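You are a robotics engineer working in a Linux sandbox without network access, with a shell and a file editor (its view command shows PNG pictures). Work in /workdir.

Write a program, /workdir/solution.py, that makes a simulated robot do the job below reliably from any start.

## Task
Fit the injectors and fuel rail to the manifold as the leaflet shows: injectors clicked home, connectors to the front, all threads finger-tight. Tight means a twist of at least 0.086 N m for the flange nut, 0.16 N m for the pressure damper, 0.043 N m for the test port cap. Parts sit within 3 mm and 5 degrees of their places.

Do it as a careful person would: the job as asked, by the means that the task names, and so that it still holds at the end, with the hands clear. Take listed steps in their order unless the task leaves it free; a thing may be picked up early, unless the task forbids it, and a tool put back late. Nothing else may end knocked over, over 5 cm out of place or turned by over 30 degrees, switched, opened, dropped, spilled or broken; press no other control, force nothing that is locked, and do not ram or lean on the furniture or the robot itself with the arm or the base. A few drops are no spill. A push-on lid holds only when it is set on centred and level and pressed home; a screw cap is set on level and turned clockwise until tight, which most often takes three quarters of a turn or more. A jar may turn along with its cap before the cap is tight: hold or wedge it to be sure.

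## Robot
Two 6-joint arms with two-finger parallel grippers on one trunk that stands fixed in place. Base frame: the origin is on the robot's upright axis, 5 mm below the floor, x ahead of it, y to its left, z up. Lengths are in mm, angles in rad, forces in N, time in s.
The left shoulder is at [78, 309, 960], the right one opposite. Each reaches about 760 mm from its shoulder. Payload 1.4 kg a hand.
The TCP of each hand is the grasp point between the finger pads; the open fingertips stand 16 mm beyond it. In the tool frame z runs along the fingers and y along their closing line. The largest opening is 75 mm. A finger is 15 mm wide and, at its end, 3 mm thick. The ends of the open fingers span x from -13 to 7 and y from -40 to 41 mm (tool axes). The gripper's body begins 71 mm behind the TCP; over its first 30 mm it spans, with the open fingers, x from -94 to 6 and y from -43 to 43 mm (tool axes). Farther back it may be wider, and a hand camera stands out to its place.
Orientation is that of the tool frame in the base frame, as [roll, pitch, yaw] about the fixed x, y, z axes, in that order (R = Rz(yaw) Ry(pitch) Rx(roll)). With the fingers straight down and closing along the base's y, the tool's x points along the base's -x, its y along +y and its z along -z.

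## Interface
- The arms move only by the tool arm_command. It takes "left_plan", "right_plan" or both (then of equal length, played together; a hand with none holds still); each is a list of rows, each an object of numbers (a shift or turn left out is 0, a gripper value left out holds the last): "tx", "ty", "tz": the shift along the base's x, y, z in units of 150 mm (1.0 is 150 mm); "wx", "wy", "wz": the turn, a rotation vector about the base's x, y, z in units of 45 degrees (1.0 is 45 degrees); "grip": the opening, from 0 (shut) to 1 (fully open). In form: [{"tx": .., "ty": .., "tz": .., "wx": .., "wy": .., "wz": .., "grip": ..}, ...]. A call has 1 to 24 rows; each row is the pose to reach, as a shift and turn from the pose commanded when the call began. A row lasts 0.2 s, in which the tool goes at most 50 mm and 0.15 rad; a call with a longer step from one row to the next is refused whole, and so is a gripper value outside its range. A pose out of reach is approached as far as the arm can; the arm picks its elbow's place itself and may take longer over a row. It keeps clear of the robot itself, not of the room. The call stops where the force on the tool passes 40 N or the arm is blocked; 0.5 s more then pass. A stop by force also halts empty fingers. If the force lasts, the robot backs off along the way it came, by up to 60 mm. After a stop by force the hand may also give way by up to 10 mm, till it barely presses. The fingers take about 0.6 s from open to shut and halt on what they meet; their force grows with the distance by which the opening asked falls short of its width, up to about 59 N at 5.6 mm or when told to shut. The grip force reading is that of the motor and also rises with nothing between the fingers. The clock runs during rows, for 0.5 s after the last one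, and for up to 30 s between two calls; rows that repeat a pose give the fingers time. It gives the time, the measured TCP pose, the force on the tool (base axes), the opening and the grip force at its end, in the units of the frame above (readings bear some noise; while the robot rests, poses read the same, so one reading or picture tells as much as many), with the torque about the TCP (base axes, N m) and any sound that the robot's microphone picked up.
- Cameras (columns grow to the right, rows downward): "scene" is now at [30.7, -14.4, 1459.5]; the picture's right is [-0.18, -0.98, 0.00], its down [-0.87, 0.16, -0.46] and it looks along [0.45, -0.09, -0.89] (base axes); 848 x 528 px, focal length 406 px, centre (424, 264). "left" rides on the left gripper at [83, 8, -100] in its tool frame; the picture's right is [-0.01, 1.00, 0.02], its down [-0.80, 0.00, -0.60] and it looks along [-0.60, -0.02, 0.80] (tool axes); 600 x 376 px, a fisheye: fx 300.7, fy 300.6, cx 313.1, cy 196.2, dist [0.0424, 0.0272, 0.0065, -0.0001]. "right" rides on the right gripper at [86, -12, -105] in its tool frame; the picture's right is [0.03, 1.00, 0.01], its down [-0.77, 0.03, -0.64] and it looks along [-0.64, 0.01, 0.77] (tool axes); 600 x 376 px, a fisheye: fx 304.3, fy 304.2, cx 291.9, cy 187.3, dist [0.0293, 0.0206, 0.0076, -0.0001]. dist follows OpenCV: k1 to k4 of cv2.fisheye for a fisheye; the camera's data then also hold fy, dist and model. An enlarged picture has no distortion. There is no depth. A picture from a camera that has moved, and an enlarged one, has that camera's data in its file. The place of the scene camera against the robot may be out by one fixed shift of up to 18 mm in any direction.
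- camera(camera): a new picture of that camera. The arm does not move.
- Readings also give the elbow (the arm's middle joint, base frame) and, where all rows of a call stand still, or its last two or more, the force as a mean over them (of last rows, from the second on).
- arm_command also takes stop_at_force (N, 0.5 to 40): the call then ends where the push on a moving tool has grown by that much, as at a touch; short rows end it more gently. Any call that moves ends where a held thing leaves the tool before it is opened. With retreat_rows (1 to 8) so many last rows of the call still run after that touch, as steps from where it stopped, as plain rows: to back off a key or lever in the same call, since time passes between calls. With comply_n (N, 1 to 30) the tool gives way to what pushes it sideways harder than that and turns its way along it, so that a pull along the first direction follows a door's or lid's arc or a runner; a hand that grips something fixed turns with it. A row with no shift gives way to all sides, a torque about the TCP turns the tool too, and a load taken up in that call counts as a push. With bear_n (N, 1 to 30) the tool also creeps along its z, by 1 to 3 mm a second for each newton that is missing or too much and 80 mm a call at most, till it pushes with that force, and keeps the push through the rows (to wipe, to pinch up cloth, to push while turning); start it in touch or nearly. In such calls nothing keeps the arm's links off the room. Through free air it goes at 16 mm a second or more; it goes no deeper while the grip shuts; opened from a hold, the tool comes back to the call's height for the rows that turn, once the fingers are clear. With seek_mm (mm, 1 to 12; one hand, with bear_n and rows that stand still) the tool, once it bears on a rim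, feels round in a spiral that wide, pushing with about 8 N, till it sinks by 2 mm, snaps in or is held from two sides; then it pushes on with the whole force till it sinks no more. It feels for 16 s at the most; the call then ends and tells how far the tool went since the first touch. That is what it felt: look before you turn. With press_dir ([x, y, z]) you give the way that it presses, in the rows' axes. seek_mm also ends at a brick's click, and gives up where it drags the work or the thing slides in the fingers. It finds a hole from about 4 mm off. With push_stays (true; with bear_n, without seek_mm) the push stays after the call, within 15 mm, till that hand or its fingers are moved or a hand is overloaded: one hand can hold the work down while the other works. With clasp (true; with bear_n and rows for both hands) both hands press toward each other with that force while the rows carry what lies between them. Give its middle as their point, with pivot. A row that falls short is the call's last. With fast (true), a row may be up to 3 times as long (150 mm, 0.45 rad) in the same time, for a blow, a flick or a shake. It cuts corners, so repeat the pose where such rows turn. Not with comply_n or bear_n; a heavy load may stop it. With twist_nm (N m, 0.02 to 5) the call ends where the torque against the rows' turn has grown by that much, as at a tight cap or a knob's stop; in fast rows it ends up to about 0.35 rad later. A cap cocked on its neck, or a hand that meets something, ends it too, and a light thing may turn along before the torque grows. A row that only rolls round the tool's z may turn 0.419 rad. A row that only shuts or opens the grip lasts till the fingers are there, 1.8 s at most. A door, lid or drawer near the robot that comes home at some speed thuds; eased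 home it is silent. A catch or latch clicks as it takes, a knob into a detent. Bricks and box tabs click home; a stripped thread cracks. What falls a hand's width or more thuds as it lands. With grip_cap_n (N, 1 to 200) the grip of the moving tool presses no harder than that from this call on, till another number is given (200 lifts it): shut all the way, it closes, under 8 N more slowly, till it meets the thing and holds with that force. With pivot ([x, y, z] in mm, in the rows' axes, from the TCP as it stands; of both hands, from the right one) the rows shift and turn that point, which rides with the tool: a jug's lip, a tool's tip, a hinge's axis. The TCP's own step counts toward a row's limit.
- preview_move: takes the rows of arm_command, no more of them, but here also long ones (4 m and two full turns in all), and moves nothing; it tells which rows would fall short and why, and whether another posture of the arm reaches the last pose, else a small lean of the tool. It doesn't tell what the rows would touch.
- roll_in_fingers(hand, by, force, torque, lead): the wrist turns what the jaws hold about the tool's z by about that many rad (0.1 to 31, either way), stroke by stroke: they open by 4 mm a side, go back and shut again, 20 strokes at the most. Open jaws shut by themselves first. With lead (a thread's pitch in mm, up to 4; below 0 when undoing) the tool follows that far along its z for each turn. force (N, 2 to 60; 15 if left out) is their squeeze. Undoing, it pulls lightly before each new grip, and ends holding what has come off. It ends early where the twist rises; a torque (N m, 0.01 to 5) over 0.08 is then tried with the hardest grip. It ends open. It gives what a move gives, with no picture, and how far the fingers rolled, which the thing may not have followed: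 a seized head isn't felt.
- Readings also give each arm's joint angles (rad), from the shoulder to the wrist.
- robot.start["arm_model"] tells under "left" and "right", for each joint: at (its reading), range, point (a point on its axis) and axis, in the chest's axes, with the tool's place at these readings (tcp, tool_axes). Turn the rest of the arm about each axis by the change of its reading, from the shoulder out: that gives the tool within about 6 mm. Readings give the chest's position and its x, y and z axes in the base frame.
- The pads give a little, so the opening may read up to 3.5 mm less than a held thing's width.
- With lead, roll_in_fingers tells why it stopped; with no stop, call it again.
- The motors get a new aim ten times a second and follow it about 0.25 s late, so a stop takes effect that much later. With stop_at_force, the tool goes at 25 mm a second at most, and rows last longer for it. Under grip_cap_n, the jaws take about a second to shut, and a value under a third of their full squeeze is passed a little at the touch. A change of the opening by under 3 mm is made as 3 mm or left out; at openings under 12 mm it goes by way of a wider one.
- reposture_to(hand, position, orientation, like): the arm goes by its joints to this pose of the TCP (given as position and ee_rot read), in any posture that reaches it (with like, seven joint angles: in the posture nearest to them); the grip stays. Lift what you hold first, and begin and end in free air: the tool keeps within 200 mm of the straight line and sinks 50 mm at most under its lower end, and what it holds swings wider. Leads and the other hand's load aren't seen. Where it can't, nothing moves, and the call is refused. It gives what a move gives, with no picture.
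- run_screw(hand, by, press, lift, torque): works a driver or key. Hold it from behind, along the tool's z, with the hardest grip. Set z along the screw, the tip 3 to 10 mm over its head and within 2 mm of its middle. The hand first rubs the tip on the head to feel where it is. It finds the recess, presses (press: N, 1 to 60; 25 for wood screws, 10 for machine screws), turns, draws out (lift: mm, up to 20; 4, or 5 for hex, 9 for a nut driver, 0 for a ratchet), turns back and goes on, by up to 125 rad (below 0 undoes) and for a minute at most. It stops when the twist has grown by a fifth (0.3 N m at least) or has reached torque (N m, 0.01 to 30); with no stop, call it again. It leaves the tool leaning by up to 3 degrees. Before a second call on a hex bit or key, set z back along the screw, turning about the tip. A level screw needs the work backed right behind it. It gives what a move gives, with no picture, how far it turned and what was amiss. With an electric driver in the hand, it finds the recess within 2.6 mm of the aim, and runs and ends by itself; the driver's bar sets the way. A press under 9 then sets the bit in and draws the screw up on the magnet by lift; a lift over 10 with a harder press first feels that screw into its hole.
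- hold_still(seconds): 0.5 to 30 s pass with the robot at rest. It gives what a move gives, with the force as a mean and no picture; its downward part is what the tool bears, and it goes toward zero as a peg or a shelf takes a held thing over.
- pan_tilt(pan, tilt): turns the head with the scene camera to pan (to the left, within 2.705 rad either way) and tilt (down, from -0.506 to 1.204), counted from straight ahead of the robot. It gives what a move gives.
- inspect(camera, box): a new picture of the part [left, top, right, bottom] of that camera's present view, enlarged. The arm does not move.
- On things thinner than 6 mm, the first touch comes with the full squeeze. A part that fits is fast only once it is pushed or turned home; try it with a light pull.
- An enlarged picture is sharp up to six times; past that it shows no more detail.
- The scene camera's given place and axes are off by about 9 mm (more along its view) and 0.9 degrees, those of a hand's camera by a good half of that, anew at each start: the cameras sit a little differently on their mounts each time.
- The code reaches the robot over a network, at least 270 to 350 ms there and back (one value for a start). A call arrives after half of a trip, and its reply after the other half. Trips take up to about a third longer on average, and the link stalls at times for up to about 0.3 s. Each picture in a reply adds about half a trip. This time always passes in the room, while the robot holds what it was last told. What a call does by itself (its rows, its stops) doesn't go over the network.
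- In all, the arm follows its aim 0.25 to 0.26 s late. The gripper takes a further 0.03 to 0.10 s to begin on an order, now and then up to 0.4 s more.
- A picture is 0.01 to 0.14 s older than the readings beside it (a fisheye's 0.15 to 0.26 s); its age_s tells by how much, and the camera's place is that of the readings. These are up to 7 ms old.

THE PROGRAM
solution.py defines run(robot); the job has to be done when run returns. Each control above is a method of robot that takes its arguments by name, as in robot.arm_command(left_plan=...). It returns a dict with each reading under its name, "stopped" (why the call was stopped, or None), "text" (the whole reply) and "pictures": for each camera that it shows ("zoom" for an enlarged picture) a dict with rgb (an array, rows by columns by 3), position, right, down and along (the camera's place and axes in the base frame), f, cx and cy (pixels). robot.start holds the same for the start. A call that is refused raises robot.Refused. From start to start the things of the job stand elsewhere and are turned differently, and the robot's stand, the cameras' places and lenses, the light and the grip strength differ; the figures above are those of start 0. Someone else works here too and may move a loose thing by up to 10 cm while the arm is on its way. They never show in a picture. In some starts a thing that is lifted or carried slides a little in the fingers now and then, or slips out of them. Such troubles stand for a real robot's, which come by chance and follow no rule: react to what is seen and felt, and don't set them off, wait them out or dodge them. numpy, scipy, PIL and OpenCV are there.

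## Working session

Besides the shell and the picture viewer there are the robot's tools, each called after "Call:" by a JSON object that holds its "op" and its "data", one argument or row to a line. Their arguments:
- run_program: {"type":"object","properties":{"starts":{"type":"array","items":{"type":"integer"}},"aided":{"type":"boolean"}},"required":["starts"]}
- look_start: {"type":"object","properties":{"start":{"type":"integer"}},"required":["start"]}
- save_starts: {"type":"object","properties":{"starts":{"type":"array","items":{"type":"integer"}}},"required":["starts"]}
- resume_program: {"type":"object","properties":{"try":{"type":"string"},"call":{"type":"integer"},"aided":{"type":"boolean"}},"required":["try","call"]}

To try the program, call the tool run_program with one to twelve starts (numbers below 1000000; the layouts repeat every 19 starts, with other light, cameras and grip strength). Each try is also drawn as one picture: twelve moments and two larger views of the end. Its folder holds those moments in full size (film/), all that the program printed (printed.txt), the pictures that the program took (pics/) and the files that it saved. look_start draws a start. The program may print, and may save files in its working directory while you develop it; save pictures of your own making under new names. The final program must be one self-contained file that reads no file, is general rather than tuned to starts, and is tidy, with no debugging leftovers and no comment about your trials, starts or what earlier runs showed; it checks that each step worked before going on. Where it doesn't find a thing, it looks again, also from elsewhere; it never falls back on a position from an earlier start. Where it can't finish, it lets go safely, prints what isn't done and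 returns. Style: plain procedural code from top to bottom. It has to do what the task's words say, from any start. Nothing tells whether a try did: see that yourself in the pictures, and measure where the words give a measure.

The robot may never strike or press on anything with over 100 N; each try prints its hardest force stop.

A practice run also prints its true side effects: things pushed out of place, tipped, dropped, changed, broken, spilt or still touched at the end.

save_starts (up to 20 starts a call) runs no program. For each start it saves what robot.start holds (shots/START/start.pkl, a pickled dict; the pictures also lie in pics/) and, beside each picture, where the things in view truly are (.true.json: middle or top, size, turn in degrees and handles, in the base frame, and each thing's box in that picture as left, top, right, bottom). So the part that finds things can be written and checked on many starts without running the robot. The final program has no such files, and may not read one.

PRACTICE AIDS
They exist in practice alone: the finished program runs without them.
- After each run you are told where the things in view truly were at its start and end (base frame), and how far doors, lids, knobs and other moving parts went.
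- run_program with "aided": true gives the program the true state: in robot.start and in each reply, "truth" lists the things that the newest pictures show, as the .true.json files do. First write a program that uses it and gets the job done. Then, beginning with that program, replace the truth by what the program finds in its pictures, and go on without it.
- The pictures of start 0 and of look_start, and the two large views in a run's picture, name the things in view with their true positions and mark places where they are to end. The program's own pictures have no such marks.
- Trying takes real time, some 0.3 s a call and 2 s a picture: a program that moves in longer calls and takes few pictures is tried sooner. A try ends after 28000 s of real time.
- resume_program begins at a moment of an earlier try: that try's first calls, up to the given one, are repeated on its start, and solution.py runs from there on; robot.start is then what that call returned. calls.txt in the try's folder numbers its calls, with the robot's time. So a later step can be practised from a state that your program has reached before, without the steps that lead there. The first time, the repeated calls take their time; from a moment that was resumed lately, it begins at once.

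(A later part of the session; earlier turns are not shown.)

```bash
cd /workdir && cat src/10_head.py src/20_shapes.py
```

```text
"""Fits the seals, injectors, spacers, fuel rail, nuts, cap and damper to the manifold.

Lengths are in mm. Places are given in the bench frame: its origin is on the bench under the middle
of the row of bosses, x points to the back of the manifold, y to the left and z up.
"""
from types import SimpleNamespace

import cv2
import numpy as np
from numpy.linalg import inv, norm
from scipy.spatial import ConvexHull
from scipy.spatial.transform import Rotation

DEG = np.pi / 180
UP = np.array([0, 0, 1.0])
SIDE = {'left': 1, 'right': -1}
W = SimpleNamespace()  # all that the program knows of the robot and the bench


class Trouble(Exception):
    """A step that did not work."""


# ---------------------------------------------------------------- frames

def unit(v):
    v = np.asarray(v, float)
    return v / (norm(v, axis=-1, keepdims=True) + 1e-12)


def about(axis, angle):
    """The turn about a coordinate axis by an angle, or by each of an array of angles."""
    i, j = (axis + 1) % 3, (axis + 2) % 3
    R = np.zeros(np.shape(angle) + (3, 3))
    R[..., axis, axis] = 1
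    R[..., i, i] = R[..., j, j] = np.cos(angle)
    R[..., j, i] = np.sin(angle)
    R[..., i, j] = -R[..., j, i]
    return R


def rx(angle):
    return about(0, angle)


def ry(angle):
    return about(1, angle)


def rz(angle):
    return about(2, angle)


def frame(p=(0, 0, 0), R=np.eye(3)):
    T = np.zeros(np.broadcast_shapes(np.shape(p)[:-1], np.shape(R)[:-2]) + (4, 4))
    T[..., :3, :3], T[..., :3, 3], T[..., 3, 3] = R, p, 1
    return T


def apply(T, P):
    """Points carried by a frame, or by each of an array of frames."""
    P = np.asarray(P, float)
    return P @ np.swapaxes(T[..., :3, :3], -1, -2) + (T[..., :3, 3] if P.ndim == 1 else T[..., None, :3, 3])


def twist(x, pivot=np.zeros(3)):
    """The motion that shifts pivot by x[:3] and turns about it by x[3:]."""
    R = Rotation.from_rotvec(x[3:]).as_matrix()
    return frame(pivot + np.asarray(x[:3]) - R @ pivot, R)


def untwist(T, pivot=np.zeros(3)):
    return np.r_[apply(T, pivot) - pivot, Rotation.from_matrix(T[:3, :3]).as_rotvec()]


def gap(A, B):
    """Shift and turn that take frame A to frame B."""
    return untwist(B @ inv(A), A[:3, 3])


def raised(T, height):
    return frame(UP * height) @ T


def backed(T, by):
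    return T @ frame((0, 0, -by))


def wrap(angle, period=2 * np.pi):
    return (angle + period / 2) % period - period / 2


def heading(v):
    return np.arctan2(v[1], v[0])


# ---------------------------------------------------------------- shapes: edges to be seen, and convex solids that hide them

def hull(points):
    points = np.reshape(points, (-1, 3))
    planes = ConvexHull(points, qhull_options='QJ').equations
    planes = planes[np.unique(np.round(planes[:, :3], 2) + 0.0, axis=0, return_index=True)[1]]
    middle = (points.min(0) + points.max(0)) / 2
    return planes, middle, norm(points - middle, axis=1).max()


def loft(rings, seen=True):
    """The shape through a stack of rings. An edge is its two ends and the normals of its two faces."""
    rings = np.array(rings, float)
    r = np.concatenate([rings[:1] * 0 + rings[0].mean(0), rings, rings[:1] * 0 + rings[-1].mean(0)])
    after = np.roll(r, -1, 1)
    face = unit(np.cross(after[1:] - r[:-1], r[1:] - after[:-1]))
    around = np.stack([r[1:-1], after[1:-1], face[:-1], face[1:]], 2)
    along = np.stack([r[1:-2], r[2:-1], np.roll(face, 1, 1)[1:-1], face[1:-1]], 2)
    edges = np.concatenate([around.reshape(-1, 4, 3), along.reshape(-1, 4, 3)])
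    few = rings[:, ::max(1, rings.shape[1] // 12)]
    solids = [hull(few[k:k + 2]) for k in range(len(rings) - 1) if norm(rings[k + 1].mean(0) - rings[k].mean(0)) > 1.2]
    return {'edges': edges if seen else edges[:0], 'solids': solids}


def lathe(profile, x=0, y=0, n=36, turn=0):
    """An upright round or n-sided shape, from pairs of radius and height."""
    a = turn + np.arange(n) * 2 * np.pi / n
    return loft([np.c_[x + r * np.cos(a), y + r * np.sin(a), z + 0 * a] for r, z in profile])


def slab(x0, x1, y0, y1, levels, corner=0.0, seen=True):
    """A box with round corners, from pairs of inset and height."""
    centres = [(x1 - corner, y1 - corner), (x0 + corner, y1 - corner), (x0 + corner, y0 + corner), (x1 - corner, y0 + corner)]
    steps = np.linspace(0, 1, 6) if corner else [0.5]
    rings = []
    for inset, z in levels:
        r = corner - inset if corner else -inset * 2 ** 0.5
        rings.append([(x + r * np.cos((k + s) * np.pi / 2), y + r * np.sin((k + s) * np.pi / 2), z)
                      for k, (x, y) in enumerate(centres) for s in steps])
    return loft(rings, seen)


def join(*shapes):
    return {'edges': np.concatenate([s['edges'] for s in shapes]), 'solids': sum([s['solids'] for s in shapes], [])}


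def moved(shape, T):
    edges = shape['edges'] @ T[:3, :3].T
    edges[:, :2] += T[:3, 3]
    back = inv(T)
    return {'edges': edges, 'solids': [(planes @ back, apply(T, middle), size) for planes, middle, size in shape['solids']]}


BOSSES = [132, 44, -44, -132]
BOSS_TOP, BOSS_FLOOR = 51.1, 47.4
STUDS = [(38, 88), (38, -88)]
POST_TOP, STUD_TOP = 103.4, 142.8
RACK_HOLES = [(x, 245) for x in (-50, -4, 42, 88)]
RAIL_STAND = (-106.2, -10, 5)
INJECTOR_HOME, RAIL_HOME = 40.3, 99.6
# The parts and their places, in the leaflet's order.
JOB = ([('seal', frame((0, y, BOSS_FLOOR))) for y in BOSSES]
       + [('injector', frame((0, y, INJECTOR_HOME), rz(np.pi))) for y in BOSSES]
       + [('spacer', frame((x, y, POST_TOP))) for x, y in STUDS]
       + [('rail', frame((0, 0, RAIL_HOME)))]
       + [('nut', frame((x, y, 134.6))) for x, y in STUDS]
       + [('cap', frame((0, 130, 137.9))), ('damper', frame((0, -136, 137.9)))])


def manifold_shape():
    parts = [slab(-30.3, 109, -195.1, 195.1, [(0, 0), (0, 6.8), (0.5, 7.3)], 8.3),
             slab(-18, 58, -172, 172, [(0, 7.3), (0, 16.5), (1.6, 18.1)], 14.2),
             slab(92, 102.2, -161.3, 161.3, [(0, 23.5), (0, 69.7), (3, 72.8)]),
             slab(-71.3, 108.7, 226.7, 263.2, [(0, 0), (0.2, 23.5)], 5.3),
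             slab(-126.5, -85.5, -92.9, 74.1, [(0, 0), (0, 1.8)])]
    a = np.arange(12) * np.pi / 6
    for y in BOSSES:
        parts.append(lathe([(15, 18.1), (15, 50.7), (14.6, BOSS_TOP), (12.2, BOSS_TOP), (11.1, 50.2)], 0, y))
        parts.append(moved(lathe([(15.6, 0), (15.6, 0.3)]), frame((102.2, y, 47.5), ry(np.pi / 2))))
        r = 30 - 18 * np.cos(a)
        runner = [np.c_[57 - r * np.cos(t), y + 18 * np.sin(a), 18 + r * np.sin(t)] for t in np.linspace(0, np.pi / 2, 4)]
        parts.append(loft(runner + [runner[-1] + [35, 0, 0]], seen=False))
    for x, y, z in [(x, y, 7.3) for x in (-18.1, 97.4) for y in (-183, 183)] + [(-2.2, y, 18.1) for y in (-88, 0, 88)]:
        parts += [lathe([(7.4, z), (7.4, z + 1.3)], x, y, 24), lathe([(6.1, z + 1.3), (6.1, z + 5.2), (5.4, z + 6)], x, y, 6, np.pi / 2)]
    for x, y in STUDS:
        parts += [lathe([(14, 18.1), (10.6, 28.4), (9.9, POST_TOP)], x, y), lathe([(3.9, POST_TOP), (3.9, 141.8), (2.8, STUD_TOP)], x, y, 24)]
    return join(*parts)


def rail_shape():
    """Its origin is in the middle of the row of cups, at their lower rims."""
    def section(y, a, b, c):
        return [(x, y, 24.5 + z) for x, z in [(a, b - c), (a, c - b), (a - c, -b), (c - a, -b), (-a, c - b), (-a, b - c), (c - a, b), (a - c, b)]]
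    parts = [loft([section(-158.1, 8, 7, 1.5), section(-155.1, 11, 10, 3), section(155.1, 11, 10, 3), section(158.1, 8, 7, 1.5)])]
    parts += [lathe([(10.9, 0), (10.9, 12.8)], 0, y) for y in BOSSES]
    a = np.linspace(-1.43, 1.43, 13)
    for x, y in STUDS:
        tab = [(11, y - 13.9)] + list(zip(x + 12 * np.cos(a), y + 12 * np.sin(a))) + [(11, y + 13.9)]
        hole = lathe([(4.6, 33.2), (4.6, 33.7)], x, y, 24)
        parts += [loft([[(*p, z) for p in tab] for z in (28.9, 33.7)]), {'edges': hole['edges'][24:48], 'solids': []}]
    parts += [lathe([(9.55, 34.5), (9.55, 37.9)], 0, -136), lathe([(6.85, 37.9), (6.85, 45), (5.5, 46.3)], 0, -136),
              lathe([(6.4, 34.5), (6.4, 37.1)], 0, 130, 6), lathe([(3.9, 37.1), (3.9, 44.6), (2.9, 45.5)], 0, 130, 24)]
    inlet = join(lathe([(8, 158.1), (8, 164.4)], n=6), lathe([(4, 164.4), (4, 188.4)], n=24))
    return join(*parts, moved(inlet, frame((0, 0, 24.5), rx(-np.pi / 2))))


def injector_shape():
    """Its origin is the tip of the nozzle, and its connector points along x."""
    body = lathe([(3.9, 0), (4.9, 1.5), (4.9, 18.5), (10.4, 18.5), (10.4, 31.7), (10.6, 31.7), (10.6, 50.7), (9, 52.2), (6.25, 52.2),
                  (6.25, 64.6), (7, 64.6), (7, 67.3), (6.25, 67.3), (6.25, 70.7), (5.1, 72.4), (3, 72.4), (2.9, 72.2)])
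    plug = join(slab(8, 17.5, -7.9, 7.9, [(0, -4.1), (0, 4.1)]), slab(17.5, 27.6, -7.3, 7.3, [(0, -4.85), (0, 4.85)]))
    return join(body, moved(plug, frame((0, 0, 35.9), ry(-0.484))))


def finger_shape(opening):
    """Both fingers, in the tool's frame."""
    sections = [(-55, 3.2, 24.2, -80), (-30, 1.8, 13.9, -45.5), (-12.4, 0.7, 6.6, -29.7), (4, 0, 3.8, -16.2), (16, 0, 1.7, -4.7)]
    return join(*[loft([[(x, s * (opening / 2 + y), z) for x, y in [(7, inner), (7, outer), (back, (inner + outer) / 2), (back, inner)][::s]]
                        for z, inner, outer, back in sections]) for s in (-1, 1)])


MANIFOLD = manifold_shape()
LEAFLET = moved(slab(0, 297, -210, 210, [(0, -4), (0, 0)]), frame(UP * 4, ry(-np.pi / 3)))
STAND = slab(-124, -88, -90, 71, [(0, 0), (0, 25)])['solids']
PALM = hull([[x, y, z] for x in (9, -94) for y in (-80, 80) for z in (-53, -110)])
SHAPES = {
    'seal': lathe([(10.45, 0), (10.95, 0.5), (10.95, 11.25), (10.25, 11.95), (6.1, 11.95), (5.2, 11.05)]),
    'spacer': lathe([(9, 0), (9.4, 0.4), (9.4, 24.4), (8.7, 25.1), (5.5, 25.1), (4.5, 24.1)]),
    'cap': lathe([(7.35, 0), (7.35, 15), (6.65, 15.75)]),
    'nut': join(lathe([(8.55, 0), (8.55, 2.15)]), lathe([(7.4, 2.15), (7.4, 9.7), (6.6, 10.5)], n=6), lathe([(4.6, 10.4), (4.6, 10.5)], n=24)),
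    'damper': join(lathe([(11.9, 0), (11.9, 13.2)], n=6),
                   lathe([(18, 13.2), (18, 19.8), (19.6, 19.8), (19.6, 23.3), (17.6, 23.8), (17.6, 33.3), (14.1, 37.4)])),
    'injector': injector_shape(),
    'rail': rail_shape()}
SIZES = {'seal': (11, 12), 'spacer': (9.4, 25.1), 'cap': (7.4, 15.8), 'nut': (8.7, 10.7), 'damper': (19.6, 37.4),
         'injector': (10.6, 72.4), 'rail': (11, 46.3)}  # radius and height
```

```bash
cd /workdir && cat src/30_fit.py src/40_arm.py
```

```text
# ---------------------------------------------------------------- fitting shapes to pictures

def project(pic, P):
    x, y, z = apply(inv(pic['T']), np.atleast_2d(P)).T
    if 'dist' in pic:
        r = np.hypot(x, y) + 1e-9
        t = np.arctan2(r, z)
        s = t * (1 + sum(k * t ** (2 * i + 2) for i, k in enumerate(pic['dist']))) / r
    else:
        s = 1 / np.maximum(z, 1e-3)
    return np.c_[pic['cx'] + pic['f'] * s * x, pic['cy'] + pic.get('fy', pic['f']) * s * y]


def rays(pic, uv):
    x, y = ((np.atleast_2d(uv) - [pic['cx'], pic['cy']]) / [pic['f'], pic.get('fy', pic['f'])]).T
    z = np.ones_like(x)
    if 'dist' in pic:
        t = r = np.hypot(x, y) + 1e-9
        for _ in range(10):
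            t = r / (1 + sum(k * t ** (2 * i + 2) for i, k in enumerate(pic['dist'])))
        z = r / np.tan(t)
    return unit(np.c_[x, y, z]) @ pic['T'][:3, :3].T


def inside(pic, uv, margin=4):
    return np.all((uv > margin) & (uv < np.array(pic['rgb'].shape[1::-1]) - 1 - margin), axis=1)


def hidden(P, eye, solids):
    """Which points have a solid between them and the eye."""
    length = norm(eye - P, axis=1)
    way = (eye - P) / length[:, None]
    out = np.zeros(len(P), bool)
    for planes, middle, size in solids:
        to = middle - P
        along = (to * way).sum(1)
        i = np.flatnonzero(~out & ((to ** 2).sum(1) - along ** 2 < size ** 2) & (along > -size))
        if len(i):
            height = P[i] @ planes[:, :3].T + planes[:, 3] + 0.25
            rate = way[i] @ planes[:, :3].T
            t = -height / np.where(abs(rate) < 1e-9, 1e-9, rate)
            enter = np.maximum(np.where(rate <= -1e-9, t, -1e9).max(1), 0.8)
            out[i] = enter < np.minimum(np.where(rate > -1e-9, t, 1e9).min(1), length[i])
    return out


def outline(shape, pic, blockers=(), spacing=4.0):
    """Points and tangents on those edges of a shape that the picture shows, a few pixels apart."""
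    a, b, n1, n2 = shape['edges'].transpose(1, 0, 2)
    eye = pic['T'][:3, 3]
    view = unit(eye - (a + b) / 2)
    f1, f2 = (n1 * view).sum(1), (n2 * view).sum(1)
    i = np.flatnonzero((f1 * f2 < 0) | (((n1 * n2).sum(1) < 0.87) & (np.maximum(f1, f2) > 0)))
    pixels = norm(unit(a[i] - eye) - unit(b[i] - eye), axis=1) * pic['f']
    ends = np.cumsum(pixels)
    marks = np.arange(spacing / 2, ends[-1] if len(i) else 0, spacing)
    k = np.searchsorted(ends, marks)
    share, i = 1 - (ends[k] - marks) / pixels[k], i[k]
    P = a[i] + share[:, None] * (b[i] - a[i])
    keep = np.flatnonzero(inside(pic, project(pic, P)) & ((P - eye) @ pic['T'][:3, 2] > 5))
    keep = keep[~hidden(P[keep], eye, shape['solids'] + list(blockers))]
    return P[keep], unit(b - a)[i[keep]]


def tones(pic):
    if 'tones' not in pic:
        pic['tones'] = cv2.GaussianBlur(np.log(pic['rgb'].astype(np.float32) + 20), (0, 0), 0.8)
    return pic['tones']


def lookup(image, uv):
    uv = uv.astype(np.float32)
    return cv2.remap(image, uv[..., 0], uv[..., 1], cv2.INTER_LINEAR, borderMode=cv2.BORDER_REPLICATE)


def linearise(pic, P, tangent, pivot):
    """Pixels, edge normals, and the pixels' rates of change with a shift and a turn about pivot."""
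    uv = project(pic, P)
    D = np.stack([(project(pic, P + 0.01 * e) - uv) / 0.01 for e in np.eye(3)], 2)
    t = unit(np.einsum('nij,nj->ni', D, tangent))
    return uv, np.c_[-t[:, 1], t[:, 0]], np.concatenate([D, np.cross((P - pivot)[:, None], D)], 2)


def edge_peaks(pic, uv, normal, reach):
    """Offsets and strengths of the picture's edges across each edge point of a shape."""
    d = np.arange(-reach - 2, reach + 3)
    side = np.c_[normal[:, 1], -normal[:, 0]]
    strips = [lookup(tones(pic), uv[:, None] + d[:, None] * normal[:, None] + s * side[:, None]) for s in (-1.5, 0, 1.5)]
    mean = sum(strips) / 3
    across = norm(mean[:, 2:] - mean[:, :-2], axis=2) / 2
    along = norm(strips[2] - strips[0], axis=2)[:, 2:-2] / 3
    low, mid, high = across[:, :-2], across[:, 1:-1], across[:, 2:]
    peak = (mid > low) & (mid >= high)
    offset = d[2:-2] + peak * (high - low) / (2 * np.maximum(2 * mid - low - high, 1e-6))
    return offset, peak * mid ** 2 / (mid ** 2 + 0.04 ** 2 + 6 * along ** 2)


def refine(shape, T, pics, prior, pivot, blockers=(), x=np.zeros(6)):
    """Fits the pose T of a shape to the edges in pictures. prior is the root of the covariance of its shift and turn about pivot."""
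    for width in (3, 2, 1.3, 0.9):
        placed = moved(shape, twist(prior @ x, pivot) @ T)
        found = []
        for pic in pics:
            P, tangent = outline(placed, pic, blockers)
            if len(P):
                uv, normal, rate = linearise(pic, P, tangent, pivot + (prior @ x)[:3])
                found.append((np.einsum('ni,nij->nj', normal, rate) @ prior, *edge_peaks(pic, uv, normal, int(3 * width + 1))))
        if not found:
            return SimpleNamespace(T=T, quality=0.0, count=0, x=0 * x, spread=prior @ prior.T)
        J, offset, strength = map(np.concatenate, zip(*found))
        step = 0 * x
        for _ in range(8):
            near = strength * np.exp(-0.5 * ((offset - (J @ step)[:, None]) / width) ** 2)
            weight = 1 / (near.sum(1) + 0.25) / (3 * width) ** 2
            normal = J.T @ (J * (weight * near.sum(1))[:, None]) + np.eye(6)
            step = np.linalg.solve(normal, J.T @ (weight * (near * offset).sum(1)) - x)
        x = x + step
    return SimpleNamespace(T=twist(prior @ x, pivot) @ T, quality=near.max(1).mean(), count=len(near), x=x, spread=prior @ inv(normal) @ prior.T)


def edge_maps(pic, shrink):
    """Edge strength in eight directions, in the picture made smaller by shrink."""
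    key = ('maps', shrink)
    if key not in pic:
        small = cv2.GaussianBlur(cv2.resize(tones(pic), None, fx=1 / shrink, fy=1 / shrink, interpolation=cv2.INTER_AREA), (0, 0), 0.5)
        gx, gy = cv2.Sobel(small, -1, 1, 0) / 8, cv2.Sobel(small, -1, 0, 1) / 8
        xx, yy, xy = (gx * gx).sum(2), (gy * gy).sum(2), (gx * gy).sum(2)
        maps = []
        for a in np.arange(8) * np.pi / 8:
            across = xx * np.cos(a) ** 2 + yy * np.sin(a) ** 2 + xy * np.sin(2 * a)
            m = (across / (across + 0.05 ** 2 + 6 * (xx + yy - across))).astype(np.float32)
            maps.append(cv2.GaussianBlur(m, (0, 0), 0.8) - 0.6 * cv2.GaussianBlur(m, (0, 0), 4))
        pic[key] = np.array(maps)
    return pic[key]


def search(shape, T, pics, prior, pivot, blockers=(), tries=3):
    """As refine, from a rough guess: samples poses, narrows them down from coarse to fine and refines the best few."""
    random = np.random.default_rng(0)
    placed, views = moved(shape, T), []
    for pic in pics:
        P, tangent = outline(placed, pic, blockers)
        if len(P) > 5:
            few = random.permutation(len(P))[:100 * tries]
            uv, normal, rate = linearise(pic, P[few], tangent[few], pivot)
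            views.append((pic, uv, np.round(heading(normal.T) * 8 / np.pi).astype(int) % 8, rate @ prior))
    if not views:
        return refine(shape, T, pics, prior, pivot, blockers)
    rates = np.concatenate([view[3].reshape(-1, 6) for view in views])
    power, axes = np.linalg.eigh(2 * rates.T @ rates / len(rates))
    pixels = np.sqrt(np.maximum(power, 1e-9))
    X = random.normal(size=(1000 * tries, 6))
    for shrink in [s for s in (8, 4, 4, 2, 2, 1, 1) if s <= max(1, pixels.max() / 3)]:
        score = -0.004 * (X ** 2).sum(1)
        for pic, uv, turn, rate in views:
            maps = edge_maps(pic, shrink)
            at = (((uv + 0.5).astype(np.float32) + (X @ rate.reshape(-1, 6).T).astype(np.float32).reshape(len(X), -1, 2)) / shrink).astype(int)
            score += maps[turn, np.clip(at[..., 1], 0, maps.shape[1] - 1), np.clip(at[..., 0], 0, maps.shape[2] - 1)].mean(1) / len(views)
        X, kept = X[np.argsort(-score)[:400]], []
        while len(X) and len(kept) < 25:
            kept.append(X[0])
            X = X[norm((X - X[0]) @ axes * pixels, axis=1) > 1.2 * shrink]
        kept = np.array(kept)
        scatter = (random.normal(size=(500 * tries, 6)) * np.minimum(0.7 * shrink / pixels, 0.5)) @ axes.T
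        X = np.r_[kept, kept[(random.random(len(scatter)) ** 2 * len(kept)).astype(int)] + scatter]
    starts = [kept[0]]
    for x in kept:
        if len(starts) < tries and norm((np.array(starts) - x) @ axes * pixels, axis=1).min() > 4:
            starts.append(x)
    return max([refine(shape, T, pics, prior, pivot, blockers, x) for x in starts], key=lambda fit: fit.quality)


def loose(mm, degrees, R=np.eye(3)):
    """A prior of so many mm and degrees along and about the axes R."""
    return np.kron(np.eye(2), R) @ np.diag(np.r_[np.ones(3) * mm, np.ones(3) * degrees * DEG])


# ---------------------------------------------------------------- the arms and their calibration

JOINT_RANGE = np.array([[-2.583, 3.019], [-1.536, 2.059], [0.035, 3.054], [-1.536, 1.536], [0.035, 3.107], [-2.059, 2.059]])
MID_JOINTS = np.array([0, 0.7, 1.2, 1.2, 1.57, 0])
FOREARM = np.hypot(60, 245)
PLAY = 0.14 * DEG  # how far the arm trails the motor of its first joint, either way

# The state that the pictures teach: the bench's pose in the base frame, the scene camera's mount, and for each arm its joints'
# offsets, slopes and sag, a drift of the tool that is forgotten as the arm moves on, its camera's and its own mount, and how far
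# it overreaches when it is stretched out.
BLOCK = {'left': slice(10, 48), 'right': slice(48, 86)}
DRIFT = np.r_[0.6, 0.6, 0.6, 0.13 * DEG, 0.13 * DEG, 0.13 * DEG]
ARM_MEAN = np.r_[np.zeros(12), np.array([0, 0.2, 1.5, 3, 3, 2]) * DEG / 1000, np.zeros(20)]
ARM_SPREAD = np.r_[np.array([0.6, 0.7, 0.7, 2.5, 2, 2]) * DEG, np.ones(6) * 0.2 * DEG, np.array([0, 0.7, 1, 2, 2, 2]) * DEG / 1000,
                   DRIFT, 5, 5, 9, np.ones(3) * 0.4 * DEG, 9, 4, 4, np.ones(3) * 0.35 * DEG, 4, 6]
STATE_SPREAD = np.r_[40, 40, 25, 5 * DEG, 7, 7, 12, np.ones(3) * 0.7 * DEG, ARM_SPREAD, ARM_SPREAD]


def shoulder(hand):
    return np.array([60, 300 * SIDE[hand], 960.0])


def forward(hand, q):
    """The tool's frame in the base frame, and the lever of the hand's weight about each joint."""
    s, q = SIDE[hand], np.transpose(q)
    links = [(rz(-s * q[0]), (0, 0, -s), (20, 0, 0)), (ry(q[1]), (0, 1, 0), (0, 0, 264)), (ry(q[2]), (0, 1, 0), (-60, 0, 245)),
             (ry(q[3]), (0, 1, 0), (0, 0, 73.6)), (rx(s * (np.pi / 2 - q[4])), (-s, 0, 0), (0, 0, 0)), (rz(-s * q[5]), (0, 0, -s), (44, 0, 166.7))]
    p, R, points, axes = shoulder(hand), np.eye(3), [], []
    for turn, axis, link in links:
        points.append(p)
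        axes.append(R @ axis)
        R = R @ turn
        p = p + R @ link
    weight = p + R @ [-30, 0, -80]
    return frame(p, R), np.stack([-np.cross(axis, weight - point)[..., 2] for axis, point in zip(axes, points)], -1)


def inverse(hand, T):
    """The joint angles for tool frames in the base frame; not numbers where they are out of reach."""
    s = SIDE[hand]
    x, y, z = np.moveaxis(apply(T, (-44, 0, -166.7)) - shoulder(hand), -1, 0)
    swing = np.arctan2(y, x)
    ahead, left = (np.cos(a)[..., None] * T[..., 0, :3] + np.sin(a)[..., None] * T[..., 1, :3] for a in (swing, swing + np.pi / 2))
    pitch = np.arctan2(ahead[..., 2], T[..., 2, 2]) % (2 * np.pi)
    out, up = np.hypot(x, y) - 20 - 73.6 * np.sin(pitch), z - 73.6 * np.cos(pitch)
    bend = (out ** 2 + up ** 2 - 264 ** 2 - FOREARM ** 2) / (2 * 264 * FOREARM)
    bend = np.where(abs(bend) > 1, np.nan, bend)
    lift = np.arctan2(out, up) - np.arctan2(FOREARM * np.sqrt(1 - bend ** 2), 264 + FOREARM * bend)
    elbow = np.arccos(bend) + np.arctan2(60, 245)
    return np.stack([-s * swing, lift, elbow, pitch - lift - elbow, np.pi / 2 + s * np.arcsin(np.clip(left[..., 2], -1, 1)),
                     -s * np.arctan2(left[..., 0], left[..., 1])], -1)


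def joints(hand):
    """The joint readings, the first of them as finely as the pose tells it."""
    q = np.delete(np.array(W.reading[hand + '_joint angles'], float), 2)
    wrist = apply(read_pose(hand), (-44, 0, -166.7)) - shoulder(hand)
    return np.r_[q[0] + wrap(-SIDE[hand] * heading(wrist) - q[0], np.pi), q[1:]]


def read_pose(hand):
    return frame(W.reading[hand + '_position'], Rotation.from_euler('xyz', W.reading[hand + '_ee_rot']).as_matrix())


def opening(hand):
    return W.reading[hand + '_gripper_width']


def bench(x=None):
    x = W.x if x is None else x
    return frame(x[:3], rz(x[3]))


def footing(hand, x):
    """The base frame as an arm has it, in the bench frame."""
    return inv(bench(x)) @ twist(x[BLOCK[hand]][30:36], shoulder(hand))


def joint_errors(hand, q, x):
    offset, slope, sag = x[BLOCK[hand]][:18].reshape(3, 6)
    return offset + slope * (q - MID_JOINTS) + sag * forward(hand, q)[1]


def stretched(q):
    return np.clip((0.85 - q[..., 2]) / 0.35, 0, 1.1)


def overreach(hand, swing, x):
    """How much farther than it should an arm reaches with its elbow straight, and which way."""
    return x[BLOCK[hand]][36] + x[BLOCK[hand]][37] * (swing - 0.5), rz(-SIDE[hand] * swing) @ [1, 0, 0.15]


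def tool_at(hand, q, x):
    """Where the tool truly is at the joint readings q, under the state x."""
    amount, way = overreach(hand, q[..., 0], x)
    return footing(hand, x) @ frame((stretched(q) * amount)[..., None] * way) @ forward(hand, q + joint_errors(hand, q, x))[0] @ twist(x[BLOCK[hand]][18:24])


def tool(hand, x=None):
    """Where the tool truly is now; the pose reads finer than the joints do."""
    q = joints(hand)
    return tool_at(hand, q + np.eye(6)[0] * W.slack[hand], W.x if x is None else x) @ inv(forward(hand, q)[0]) @ read_pose(hand)


def rough_joints(hand, T):
    """About the joint readings for each of the poses T; not numbers where they are out of reach."""
    T = inv(footing(hand, W.x)) @ T
    amount, way = overreach(hand, inverse(hand, T)[..., 0], W.x)
    return inverse(hand, frame(np.maximum(0, -amount)[..., None] * way) @ T) - joint_errors(hand, MID_JOINTS, W.x)


def joints_for(hand, T):
    """The joint readings at which the tool is truly at T."""
    q = rough_joints(hand, T)
    if np.isnan(q).any():
        raise Trouble('a pose is out of reach')
    for _ in range(3):
        here, *near = tool_at(hand, q + 1e-5 * np.eye(7, 6, -1), W.x)
        q = q + np.clip(np.linalg.solve(np.array([gap(here, pose) for pose in near]).T / 1e-5, gap(here, T)), -0.1, 0.1)
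        q[2] = max(q[2], 0.36)
    return q


def mount(hand, x=None):
    return W.mounts[hand] @ twist((W.x if x is None else x)[BLOCK[hand]][24:30])


def eye(camera, x=None):
    x = W.x if x is None else x
    return inv(bench(x)) @ W.head @ twist(x[4:10]) if camera == 'scene' else tool(camera, x) @ mount(camera, x)


def stated_pose(pic):
    return frame(pic['position'], Rotation.from_matrix(np.c_[pic['right'], pic['down'], pic['along']]).as_matrix())


def command(name, **arguments):
    """Calls the robot, keeps its readings and forgets as much of each tool's drift as its move calls for."""
    before = {hand: joints(hand) for hand in SIDE}
    force = {hand: np.array(W.reading[hand + '_ft_force']) for hand in SIDE}
    try:
        W.reading = {**W.reading, **getattr(W.robot, name)(**arguments)}
    except W.robot.Refused as refusal:
        raise Trouble(f'the robot refused a call: {refusal}')
    W.clicks += 'snap' in W.reading['text']
    for hand in SIDE:
        W.slack[hand] = np.clip(W.slack[hand] - joints(hand)[0] + before[hand][0], -PLAY, PLAY)
        if hand + '_plan' in arguments or arguments.get('hand') == hand:
            far = np.exp(-norm(joints(hand) - before[hand]) / 0.8)
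            load = norm(W.reading[hand + '_ft_force'] - force[hand])
            kept = 0.75 * far
            drift = np.arange(len(W.x))[BLOCK[hand]][18:24]
            W.x[drift] *= far
            W.P[drift] *= kept
            W.P[:, drift] *= kept
            W.P[drift, drift] += ((1 - kept ** 2) * (1 + 3 * stretched(joints(hand))) + (load / 6) ** 2) * DRIFT ** 2
    return W.reading


def snap(camera, point=None, span=0):
    """A picture, enlarged to span mm around point if one is given."""
    if point is None:
        pic = command('camera', camera=camera)['pictures'][camera]
    else:
        lens, T = W.lenses[camera], eye(camera)
        size = np.array(lens['rgb'].shape[1::-1])
        half = np.clip(lens['f'] * span / norm(point - T[:3, 3]), 60, size[1]) / 2 * np.array([size[0] / size[1] if camera == 'scene' else 1, 1])
        middle = np.clip(project({**lens, 'T': T}, point)[0], half, size - half)
        pic = command('inspect', camera=camera, box=[int(v) for v in np.r_[middle - half, middle + half]])['pictures']['zoom']
    if camera in SIDE:  # a joint may have crept since the last move
        T = stated_pose(pic) @ inv(W.mounts[camera])
        W.reading[camera + '_position'], W.reading[camera + '_ee_rot'] = T[:3, 3], Rotation.from_matrix(T[:3, :3]).as_euler('xyz')
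    return {**pic, 'T': eye(camera)}


def learn(where, shape, pic, pivot, blockers, least=0.3):
    """Updates the state from a picture of a shape; where(x) is the camera's pose in the shape's frame under the state x."""
    seen_from = where(W.x)
    steps = np.diag(STATE_SPREAD * 1e-4 + 1e-12)
    J = np.array([untwist(seen_from @ inv(where(W.x + step)), pivot) / step.sum() for step in steps]).T
    S = J @ W.P @ J.T + loose(0.1, 0.02) ** 2
    fit = search(shape, np.eye(4), [{**pic, 'T': seen_from}], np.linalg.cholesky(S), pivot, blockers)
    good = fit.quality > least and fit.count > 60 and norm(fit.x) < 7
    DEBUG('learn', fit, pivot, good)
    if good:
        gain = W.P @ J.T @ inv(S)
        for _ in range(3):
            W.x = W.x + gain @ untwist(fit.T @ where(W.x) @ inv(seen_from), pivot)
        W.P = W.P - gain @ (S - fit.spread) @ gain.T
    return good


def own_hand(hand):
    """The solids of a hand, which hide things from its camera."""
    solids = finger_shape(opening(hand) - 1)['solids'] + finger_shape(opening(hand) + 2)['solids'] + [PALM]
    return moved({'edges': np.zeros((0, 4, 3)), 'solids': solids}, tool(hand))['solids']
```

```bash
cd /workdir && cat src/50_move.py src/60_see.py
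```

```text
# ---------------------------------------------------------------- room to move

# Upright prisms with round corners: middle x and y, half lengths of the inner rectangle, radius of the corners, top.
FIXED = np.array([(39, 0, 70, 195, 0, 14), (20, 0, 38, 172, 0, 25), (97, 0, 5, 161, 0, 73), (18.7, 245, 90, 18.3, 0, 23.5), (-106, -10, 20, 83, 0, 5)]
                 + [(-106, y, 19, 7, 0, 40) for y in (-71, 51)]
                 + [row for y in BOSSES for row in [(0, y, 0, 0, 15, BOSS_TOP), (68, y, 24, 0, 18, 67), (45, y, 0, 0, 18, 55)]]
                 + [row for x, y in STUDS for row in [(x, y, 0, 0, 10.5, POST_TOP), (x, y, 0, 0, 4, STUD_TOP)]])
# Upright posts that cover a part: a point of the part, a radius, and how far the top is over that point.
POSTS = {kind: [(0, 0, height / 2, radius, height / 2)] for kind, (radius, height) in SIZES.items()}
POSTS['injector'] = [(0, 0, 8, 8, 5), (0, 0, 26, 10.6, 10.6), (0, 0, 42, 10.6, 10.6), (0, 0, 56, 7, 7), (0, 0, 66, 7, 7), (18, 0, 45, 9, 8)]
POSTS['rail'] = ([(0, y, 24.5, 12, 10) for y in range(-150, 151, 12)] + [(x, y, 31, 13, 3) for x in (22, 38) for y in (-88, 88)]
                 + [(0, -136, 40, 7, 6.5), (0, 130, 40, 4, 6), (0, 168, 24.5, 8, 8), (0, 182, 24.5, 7, 5)])


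def obstacles(without=(), also=()):
    rows = []
    for part in W.parts + list(also):
        if part.T is not None and not any(part is other for other in without):
            for *point, radius, over in POSTS[part.kind]:
                x, y, z = apply(part.T, point)
                if part.T[2, 2] < 0.9 and part.kind != 'injector':
                    radius, over = np.hypot(radius, over), radius
                rows.append((x, y, 0, 0, radius, z + over))
    return np.r_[FIXED, np.reshape(rows, (-1, 6))]


def hand_points(width):
    """Points on a hand, in the tool's frame, each with the room that it is to be given."""
    points = []
    for z in [16, 12, 8, 3, -3, -10, -18, -26, -34, -42, -50, -60]:
        back, outer = np.interp(z, [-50, -42, -30, -12, 16], [-93, -65, -46, -30, -5]), np.interp(z, [-55, -12, 16], [24, 6.6, 2])
        for x in np.linspace(back, 7, 3 + int((16 - z) / 9)):
            points += [(x, s * (width / 2 + y), z, max(0, 5 - z) / 15) for s in (-1, 1) for y in (0, outer)]
    points += [(x, y, -73, 6) for x in np.linspace(-92, 4, 8) for y in np.linspace(-1, 1, 7) * max(41, width / 2 + 22)]
    points += [(x, y, -88, 8) for x in (-90, -44, 2) for y in (-39, 0, 39)] + [(-86, 0, -104, 22)]
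    points += [(-44, 0, z, 34) for z in range(-105, -190, -20)]
    points += [(x, 0, -122, 11) for x in range(-10, 75, 12)] + [(84, y, -122, 19) for y in (-11, 11)]
    return np.array(points)


# Balls that cover the motors at the wrist, in the frame of the link that bears them.
WRIST = np.array([(x, y, z, 25) for x in (-78, -52) for y in (-14, 14) for z in (-14, 14)]
                 + [(x, y, z, 27) for x in (-14, 14) for y in (-22, 22) for z in (-90, -58, -20)], float)


def wrist_frame(hand, T):
    """The frame of the wrist's link for each of the tool's frames T."""
    middle = apply(T, (-44, 0, -166.7))
    swing = heading((middle - apply(inv(bench()), shoulder(hand))).T).T
    return frame(middle, rz(swing) @ ry(np.arctan2(np.cos(swing) * T[..., 0, 2] + np.sin(swing) * T[..., 1, 2], T[..., 2, 2])))


def clearance(points, T, things):
    """How much more room than they need the points have, up to 20 mm, when carried by each of the frames T."""
    P = apply(T, points[:, :3]).astype(np.float32)
    x, y, z = np.moveaxis(apply(bench().astype(np.float32), P), -1, 0).reshape(3, -1)
    trunk = np.maximum(np.maximum(x - 160, z - 900), abs(y) - 470)
    x, y, z = np.moveaxis(apply(inv(W.leaflet).astype(np.float32), P), -1, 0).reshape(3, -1)
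    leaflet = np.maximum(np.maximum(0.5 * z - 0.87 * x, z - 262), abs(y) - 210) - 5
    x, y, z = np.moveaxis(P, -1, 0).reshape(3, -1)
    room = np.minimum(z, np.minimum(trunk, leaflet))
    reach = np.resize(points[:, 3].astype(np.float32) + 20, len(x))
    for mx, my, hx, hy, radius, top in things if len(x) else []:
        if abs(np.clip(mx, x.min(), x.max()) - mx) < hx + radius + 60 and abs(np.clip(my, y.min(), y.max()) - my) < hy + radius + 60:
            i = np.flatnonzero((abs(x - np.float32(mx)) - reach < hx + radius) & (abs(y - np.float32(my)) - reach < hy + radius))
            aside, above = np.hypot(np.maximum(abs(x[i] - mx) - hx, 0), np.maximum(abs(y[i] - my) - hy, 0)) - radius, z[i] - top
            room[i] = np.minimum(room[i], np.where((aside > 0) & (above > 0), np.hypot(aside, above), np.maximum(aside, above)))
    return np.minimum((room.reshape(P.shape[:-1]) - points[:, 3]).min(-1), 20)


def room_for(hand, points, T, things):
    return np.minimum(clearance(points, T, things), clearance(WRIST, wrist_frame(hand, T), things))


def strain(hand, T):
    """How awkward each of the poses T is for an arm: 0 is easy, infinite is out of reach."""
    q = rough_joints(hand, T)
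    spare = np.minimum(q - JOINT_RANGE[:, 0], JOINT_RANGE[:, 1] - q) - [0.1, 0.1, 0.45, 0.06, 0.3, 0.06]
    cost = (np.maximum(0, 1 - spare / 0.4) ** 2).sum(-1) + 0.3 * (q[..., 4] - np.pi / 2) ** 2
    return np.where(np.all(spare > 0, axis=-1), cost, np.inf)


# ---------------------------------------------------------------- moving

def row(step, width=None):
    values = dict(zip(['tx', 'ty', 'tz', 'wx', 'wy', 'wz'], map(float, np.r_[step[:3] / 150, step[3:] / (np.pi / 4)])))
    return values if width is None else {**values, 'grip': float(np.clip(width / 75, 0, 1))}


def follow(hand, path, width=None, **options):
    """Takes a hand through a list of joint readings."""
    poses = [read_pose(hand)] + [forward(hand, q)[0] for q in path]
    for k in range(0, len(path), 24):
        rows = [row(gap(poses[k], T), width) for T in poses[k + 1:k + 25]]
        if command('arm_command', **{hand + '_plan': rows}, **options)['stopped']:
            return False
    return True


def nudge(hand, step, rows=1, width=None, **options):
    """Shifts and turns a hand by a step given in the bench's axes."""
    step = np.kron(np.eye(2), bench()[:3, :3]) @ np.r_[step, np.zeros(6 - len(step))]
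    rows = max(rows, int(np.ceil(norm(step[:3]) / 45)), int(np.ceil(norm(step[3:]) / 0.14)))
    return command('arm_command', **{hand + '_plan': [row(step * k / rows, width) for k in range(1, rows + 1)]}, **options)


def glide(hand, T, within=2.0, width=None, speed=25, **options):
    """Takes a hand straight to T, and goes after what it falls short by. Tells whether nothing stopped it."""
    for attempt in range(4):
        q, short = joints_for(hand, T), gap(tool(hand), T)
        if attempt and max(norm(short[:3]), 100 * norm(short[3:]) - 1) < within:
            break
        swing = q[0] - W.slack[hand] - joints(hand)[0]
        q[0] += np.sign(swing) * PLAY if abs(swing) > PLAY / 3 else -W.slack[hand]
        step = gap(read_pose(hand), forward(hand, q)[0])
        rows = int(np.clip(np.ceil(max(norm(step[:3]) / speed, norm(step[3:]) / 0.12)), 1, 24))
        if command('arm_command', **{hand + '_plan': [row(step * k / rows, width) for k in range(1, rows + 1)]}, **options)['stopped']:
            return False
    return True


def between(hand, q0, q1):
    """Joint readings from q0 to q1, a row's way apart."""
    count = 1
    while True:
        path = np.linspace(q0, q1, count + 1)
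        poses = forward(hand, path)[0]
        steps = inv(poses[:-1]) @ poses[1:]
        longest = max(norm(steps[:, :3, 3], axis=1).max() / 42, Rotation.from_matrix(steps[:, :3, :3]).magnitude().max() / 0.135)
        if longest <= 1:
            return list(path[1:])
        count = int(np.ceil(count * longest))


def carried_points(hand, width):
    points = hand_points(width)
    if W.held[hand]:
        corners = apply(W.held[hand].in_hand, SHAPES[W.held[hand].kind]['edges'][::9, 0])
        points = np.r_[points, np.c_[corners, np.zeros(len(corners))]]
    return points


def ways_up(hand, q, height):
    """Lists of joint readings that take a hand from q up to a height: straight, toward its shoulder, or first back along its fingers."""
    T = tool_at(hand, q, W.x)
    if T[2, 3] >= height:
        yield [q]
    inward = unit((apply(inv(bench()), shoulder(hand)) - T[:3, 3]) * [1, 1, 0])
    for back in (0, 40, 80):
        for nearer in (0, 30, 70):
            stops = [backed(T, back), frame(UP * max(0, height - backed(T, back)[2, 3]) + inward * nearer) @ backed(T, back)]
            if strain(hand, np.array(stops)).max() < np.inf:
                yield [q] + [joints_for(hand, stop) for stop in stops[0 if back else 1:]]


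def route(hand, q0, q1, points):
    """Joint readings that take the points on a hand from q0 to q1, over the things in their way."""
    things, ends = obstacles(), tool_at(hand, np.array([q0, q1]), W.x)
    spare = room_for(hand, points, ends, things)

    def free(stops, margin):
        poses = tool_at(hand, np.concatenate([stops[:1]] + [np.linspace(a, b, 3 * len(between(hand, a, b)) + 1) for a, b in zip(stops, stops[1:])]), W.x)
        needed = np.min(spare - 1 + norm(poses[:, None, :3, 3] - ends[:, :3, 3], axis=2) * margin / 110, axis=1)
        return np.all(room_for(hand, points, poses, things) >= np.minimum(needed, margin))

    for margin in (14, 7, 2):
        for height in (0, 90, 130, 170, 210, 250, 290):
            out, back = (next((way for way in ways_up(hand, q, height) if free(way, margin)), None) for q in (q0, q1))
            if out and back and free([out[-1], back[-1]], margin):
                stops = out + back[::-1]
                return sum([between(hand, a, b) + [b] for a, b in zip(stops, stops[1:])], [])[:-1]
    raise Trouble('no free way for the arm')


def swing_to(hand, q, width=None):
    if width is not None and opening(hand) > width + 3:
        set_jaws(hand, width)
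    if not follow(hand, route(hand, joints(hand), q, carried_points(hand, opening(hand)))):
        raise Trouble('the arm was stopped on its way')
    if width is not None and abs(opening(hand) - width) > 2:
        set_jaws(hand, width)


def park(hand):
    """Folds an arm away, out to its side."""
    q = inverse(hand, frame((130, 550 * SIDE[hand], 1030), rz(1.3 * SIDE[hand]) @ DOWN))
    if norm(joints(hand) - q) > 0.1:
        swing_to(hand, q)


def travel(hand, goal, width=None):
    """Takes a hand to the frame or joint readings goal, with the other arm out of the way."""
    park('left' if hand == 'right' else 'right')
    swing_to(hand, goal if goal.ndim == 1 else joints_for(hand, goal), width)


def set_jaws(hand, width, force=200):
    return command('arm_command', **{hand + '_plan': [row(np.zeros(6), width)]}, grip_cap_n=force)


DOWN = np.diag([-1.0, 1, -1])
PAD = np.array([2.5, 0, 12])  # the point between the fingertips that a part is held at


def pointing(azimuth, tilt):
    """The tool's axes with the fingers closing level, and leaning out toward azimuth by tilt."""
    return rz(azimuth) @ ry(-tilt) @ DOWN


# ---------------------------------------------------------------- looking

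MIDDLE = np.array([40, 0, 40.0])  # of the manifold
LANDMARKS = np.array([(x, y, 55.0) for x in (0, 90) for y in BOSSES])
SPIN = {'seal': 0.01, 'spacer': 0.01, 'cap': 0.01, 'nut': 20, 'damper': 20, 'injector': 16, 'rail': 1}  # doubt of a turn about the axis


def placed(parts):
    return [moved(SHAPES[part.kind], part.T) for part in parts if part.T is not None]


def middle_of(part, T=None):
    return apply(part.T if T is None else T, (0, 0, SIZES[part.kind][1] / 2))


def scenery(at=np.inf):
    """The solids of all that stands on the bench, but for a part that has its middle at the given point."""
    others = [part for part in W.parts if part.T is not None and norm(middle_of(part) - at) > 6]
    return sum([shape['solids'] for shape in [MANIFOLD, moved(LEAFLET, W.leaflet)] + placed(others)], [])


def blockers(hand, without=None):
    """All that hides things from a hand's camera, but for the manifold and the part without."""
    solids = own_hand(hand) + sum([shape['solids'] for shape in placed(part for part in W.parts if part is not without)], [])
    if W.held[hand] and W.held[hand] is not without:
        solids += moved(SHAPES[W.held[hand].kind], tool(hand) @ W.held[hand].in_hand)['solids']
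    return solids


def take_bearings(hand, pivot):
    """Learns from a picture of the manifold where the hand is."""
    pic, drift, kept = snap(hand), np.arange(len(W.x))[BLOCK[hand]][18:24], W.P.copy()
    for doubt in (0, 5):
        W.P[drift, drift] += (doubt * DRIFT) ** 2
        if learn(lambda x: eye(hand, x), MANIFOLD, pic, pivot, blockers(hand), 0.38):
            return True
    W.P = kept
    return False


def view_poses(hand, target, farthest, floor):
    """Random poses that a hand can take, clear of all things and of the height floor, with its camera toward target."""
    azimuth, lean, tilt, right, down, distance = W.random.uniform((-np.pi, -0.7, -0.5, -0.5, -0.4, 130), (np.pi, 0.7, 0.9, 0.5, 0.05, farthest), (2500, 6)).T
    R = rz(azimuth) @ rx(lean) @ ry(-tilt) @ DOWN
    sight = apply(mount(hand), unit(np.c_[right, down, np.ones(len(R))]) * distance[:, None])
    T = frame(target - np.einsum('nij,nj->ni', R, sight), R)
    T = T[strain(hand, T) < 1.5]
    return T[room_for(hand, hand_points(75), T, np.r_[obstacles(), [(200, 0, 400, 700, 0, floor)]]) > 12]


def shares_seen(hand, T, P, solids, wide):
    """For each of the poses T, the share of the points that a hand's camera sees, out to so wide a view."""
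    carried = apply(inv(T), P).reshape(-1, 3)
    x, y, z = apply(inv(mount(hand)), carried).T
    seen = (abs(x) < wide * z) & (abs(y) < 0.58 * z) & ~hidden(carried, mount(hand)[:3, 3], finger_shape(75)['solids'] + [PALM])
    seen[seen] = ~hidden(np.tile(P, (len(T), 1))[seen], np.repeat((T @ mount(hand))[:, :3, 3], len(P), 0)[seen], solids)
    return seen.reshape(len(T), len(P)).mean(1)


def face(P, hands=None):
    """Takes a hand to where its camera sees the points well, and the manifold too. Tells which hand, if any can."""
    options = []
    for hand in hands or W.hands:
        T = view_poses(hand, P.mean(0), 400, 80 if missing('injector') else 40)
        if len(T):
            sight = (T @ mount(hand))[:, :3, 3] - P.mean(0)
            share = shares_seen(hand, T, P[::1 + len(P) // 25], scenery(at=P.mean(0)), 0.7)
            merit = 3 * share + shares_seen(hand, T, LANDMARKS, [], 1.2) + unit(sight)[:, 2] - norm(sight, axis=1) / 300 - 0.3 * strain(hand, T)
            options += [(merit.max(), hand, T[merit.argmax()])] * int(share.max() > 0.15)
    if not options:
        return None
    _, hand, T = max(options, key=lambda option: option[0])
    travel(hand, T, 75)
    take_bearings(hand, P.mean(0))
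    return hand


def calibrate(hand):
    """Learns how the camera sits from its own fingers, and the joints' errors from views of the manifold. Tells whether it could."""
    T = np.concatenate([view_poses(hand, MIDDLE + (0, y, 0), 560, 110) for y in (-120, 0, 120)])
    T = T[shares_seen(hand, T, LANDMARKS, [], 1) > 0.6]
    if len(T) < 10:
        return False
    distance = norm((T @ mount(hand))[:, :3, 3] - MIDDLE, axis=1)
    views = rough_joints(hand, T[distance < max(340, np.percentile(distance, 30))])
    for width in (20, 45, 75):
        set_jaws(hand, width)
        learn(lambda x: mount(hand, x), finger_shape(opening(hand)), snap(hand, tool(hand)[:3, 3], 60 + width), np.zeros(3), [PALM])
    bent, straight = views[views[:, 2] >= min(0.85, np.median(views[:, 2]))], views[views[:, 2] < 0.62]
    chosen = [bent[norm(bent - np.median(bent, axis=0), axis=1).argmin()]]
    for _ in range(4):
        chosen.append(bent[np.min([norm(bent - q, axis=1) for q in chosen], axis=0).argmax()])
    if len(straight):
        chosen += [straight[straight[:, 0].argmin()], straight[straight[:, 0].argmax()]]
    good = 0
    for q in chosen:
        travel(hand, q)
        good += take_bearings(hand, MIDDLE)
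    return good >= 3


def close_up(hand, part, T):
    return snap(hand) if part.kind == 'rail' else snap(hand, middle_of(part, T), 50 + SIZES[part.kind][1])


def locate(hand, part, mm, lean, spin=1.0):
    """Fits a part that rests somewhere, within so many mm and degrees of its last place. Tells whether it is there."""
    spread = loose(mm, 0) + loose(0, (lean, lean, spin * SPIN[part.kind]), part.T[:3, :3])
    pic = close_up(hand, part, part.T)
    fit = search(SHAPES[part.kind], part.T, [pic], spread, middle_of(part), blockers(hand, part) + MANIFOLD['solids'])
    DEBUG('locate', fit, part, pic)
    if fit.quality > 0.35 and fit.count > 25:
        part.T = fit.T
        return True
    return False


def held_pose(hand):
    return tool(hand) @ W.held[hand].in_hand


def locate_in_hand(hand):
    """Fits the part that a hand holds, which may have slid in the fingers. Tells whether it was made out."""
    part, T = W.held[hand], tool(hand)
    shape, pic, squeeze = SHAPES[part.kind], close_up(hand, part, held_pose(hand)), np.eye(6)
    if part.kind == 'seal':  # it squashes in the grip, so its size does not tell how far off it is
        across, sight = part.in_hand[1, :3], unit(PAD - mount(hand)[:3, 3])
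        shape = moved(shape, frame(R=np.eye(3) - np.outer(across, across) * (1 - min(1, (opening(hand) + 0.3) / 21.9))))
        squeeze[:3, :3] -= 0.9 * np.outer(sight, sight)
    fits = []
    for mm, degrees in ((1, 2), (4, 10)):
        spread = np.kron(np.eye(2), T[:3, :3]) @ squeeze @ loose((mm, 0.4, mm), (0.7, degrees, 0.7))
        spin = np.r_[0, 0, 0, held_pose(hand)[:3, 2]] * SPIN[part.kind] * DEG * mm / 4
        spread = np.linalg.cholesky(spread @ spread.T + np.outer(spin, spin))
        fits.append(search(shape, held_pose(hand), [pic], spread, apply(T, PAD), blockers(hand, part) + MANIFOLD['solids']))
    fit = fits[int(fits[1].quality > fits[0].quality + 0.06)]
    DEBUG('held', fit, part, pic, shape, fits)
    if fit.quality > 0.3 and fit.count > 25:
        part.in_hand = inv(T) @ fit.T
        return True
    return False
```

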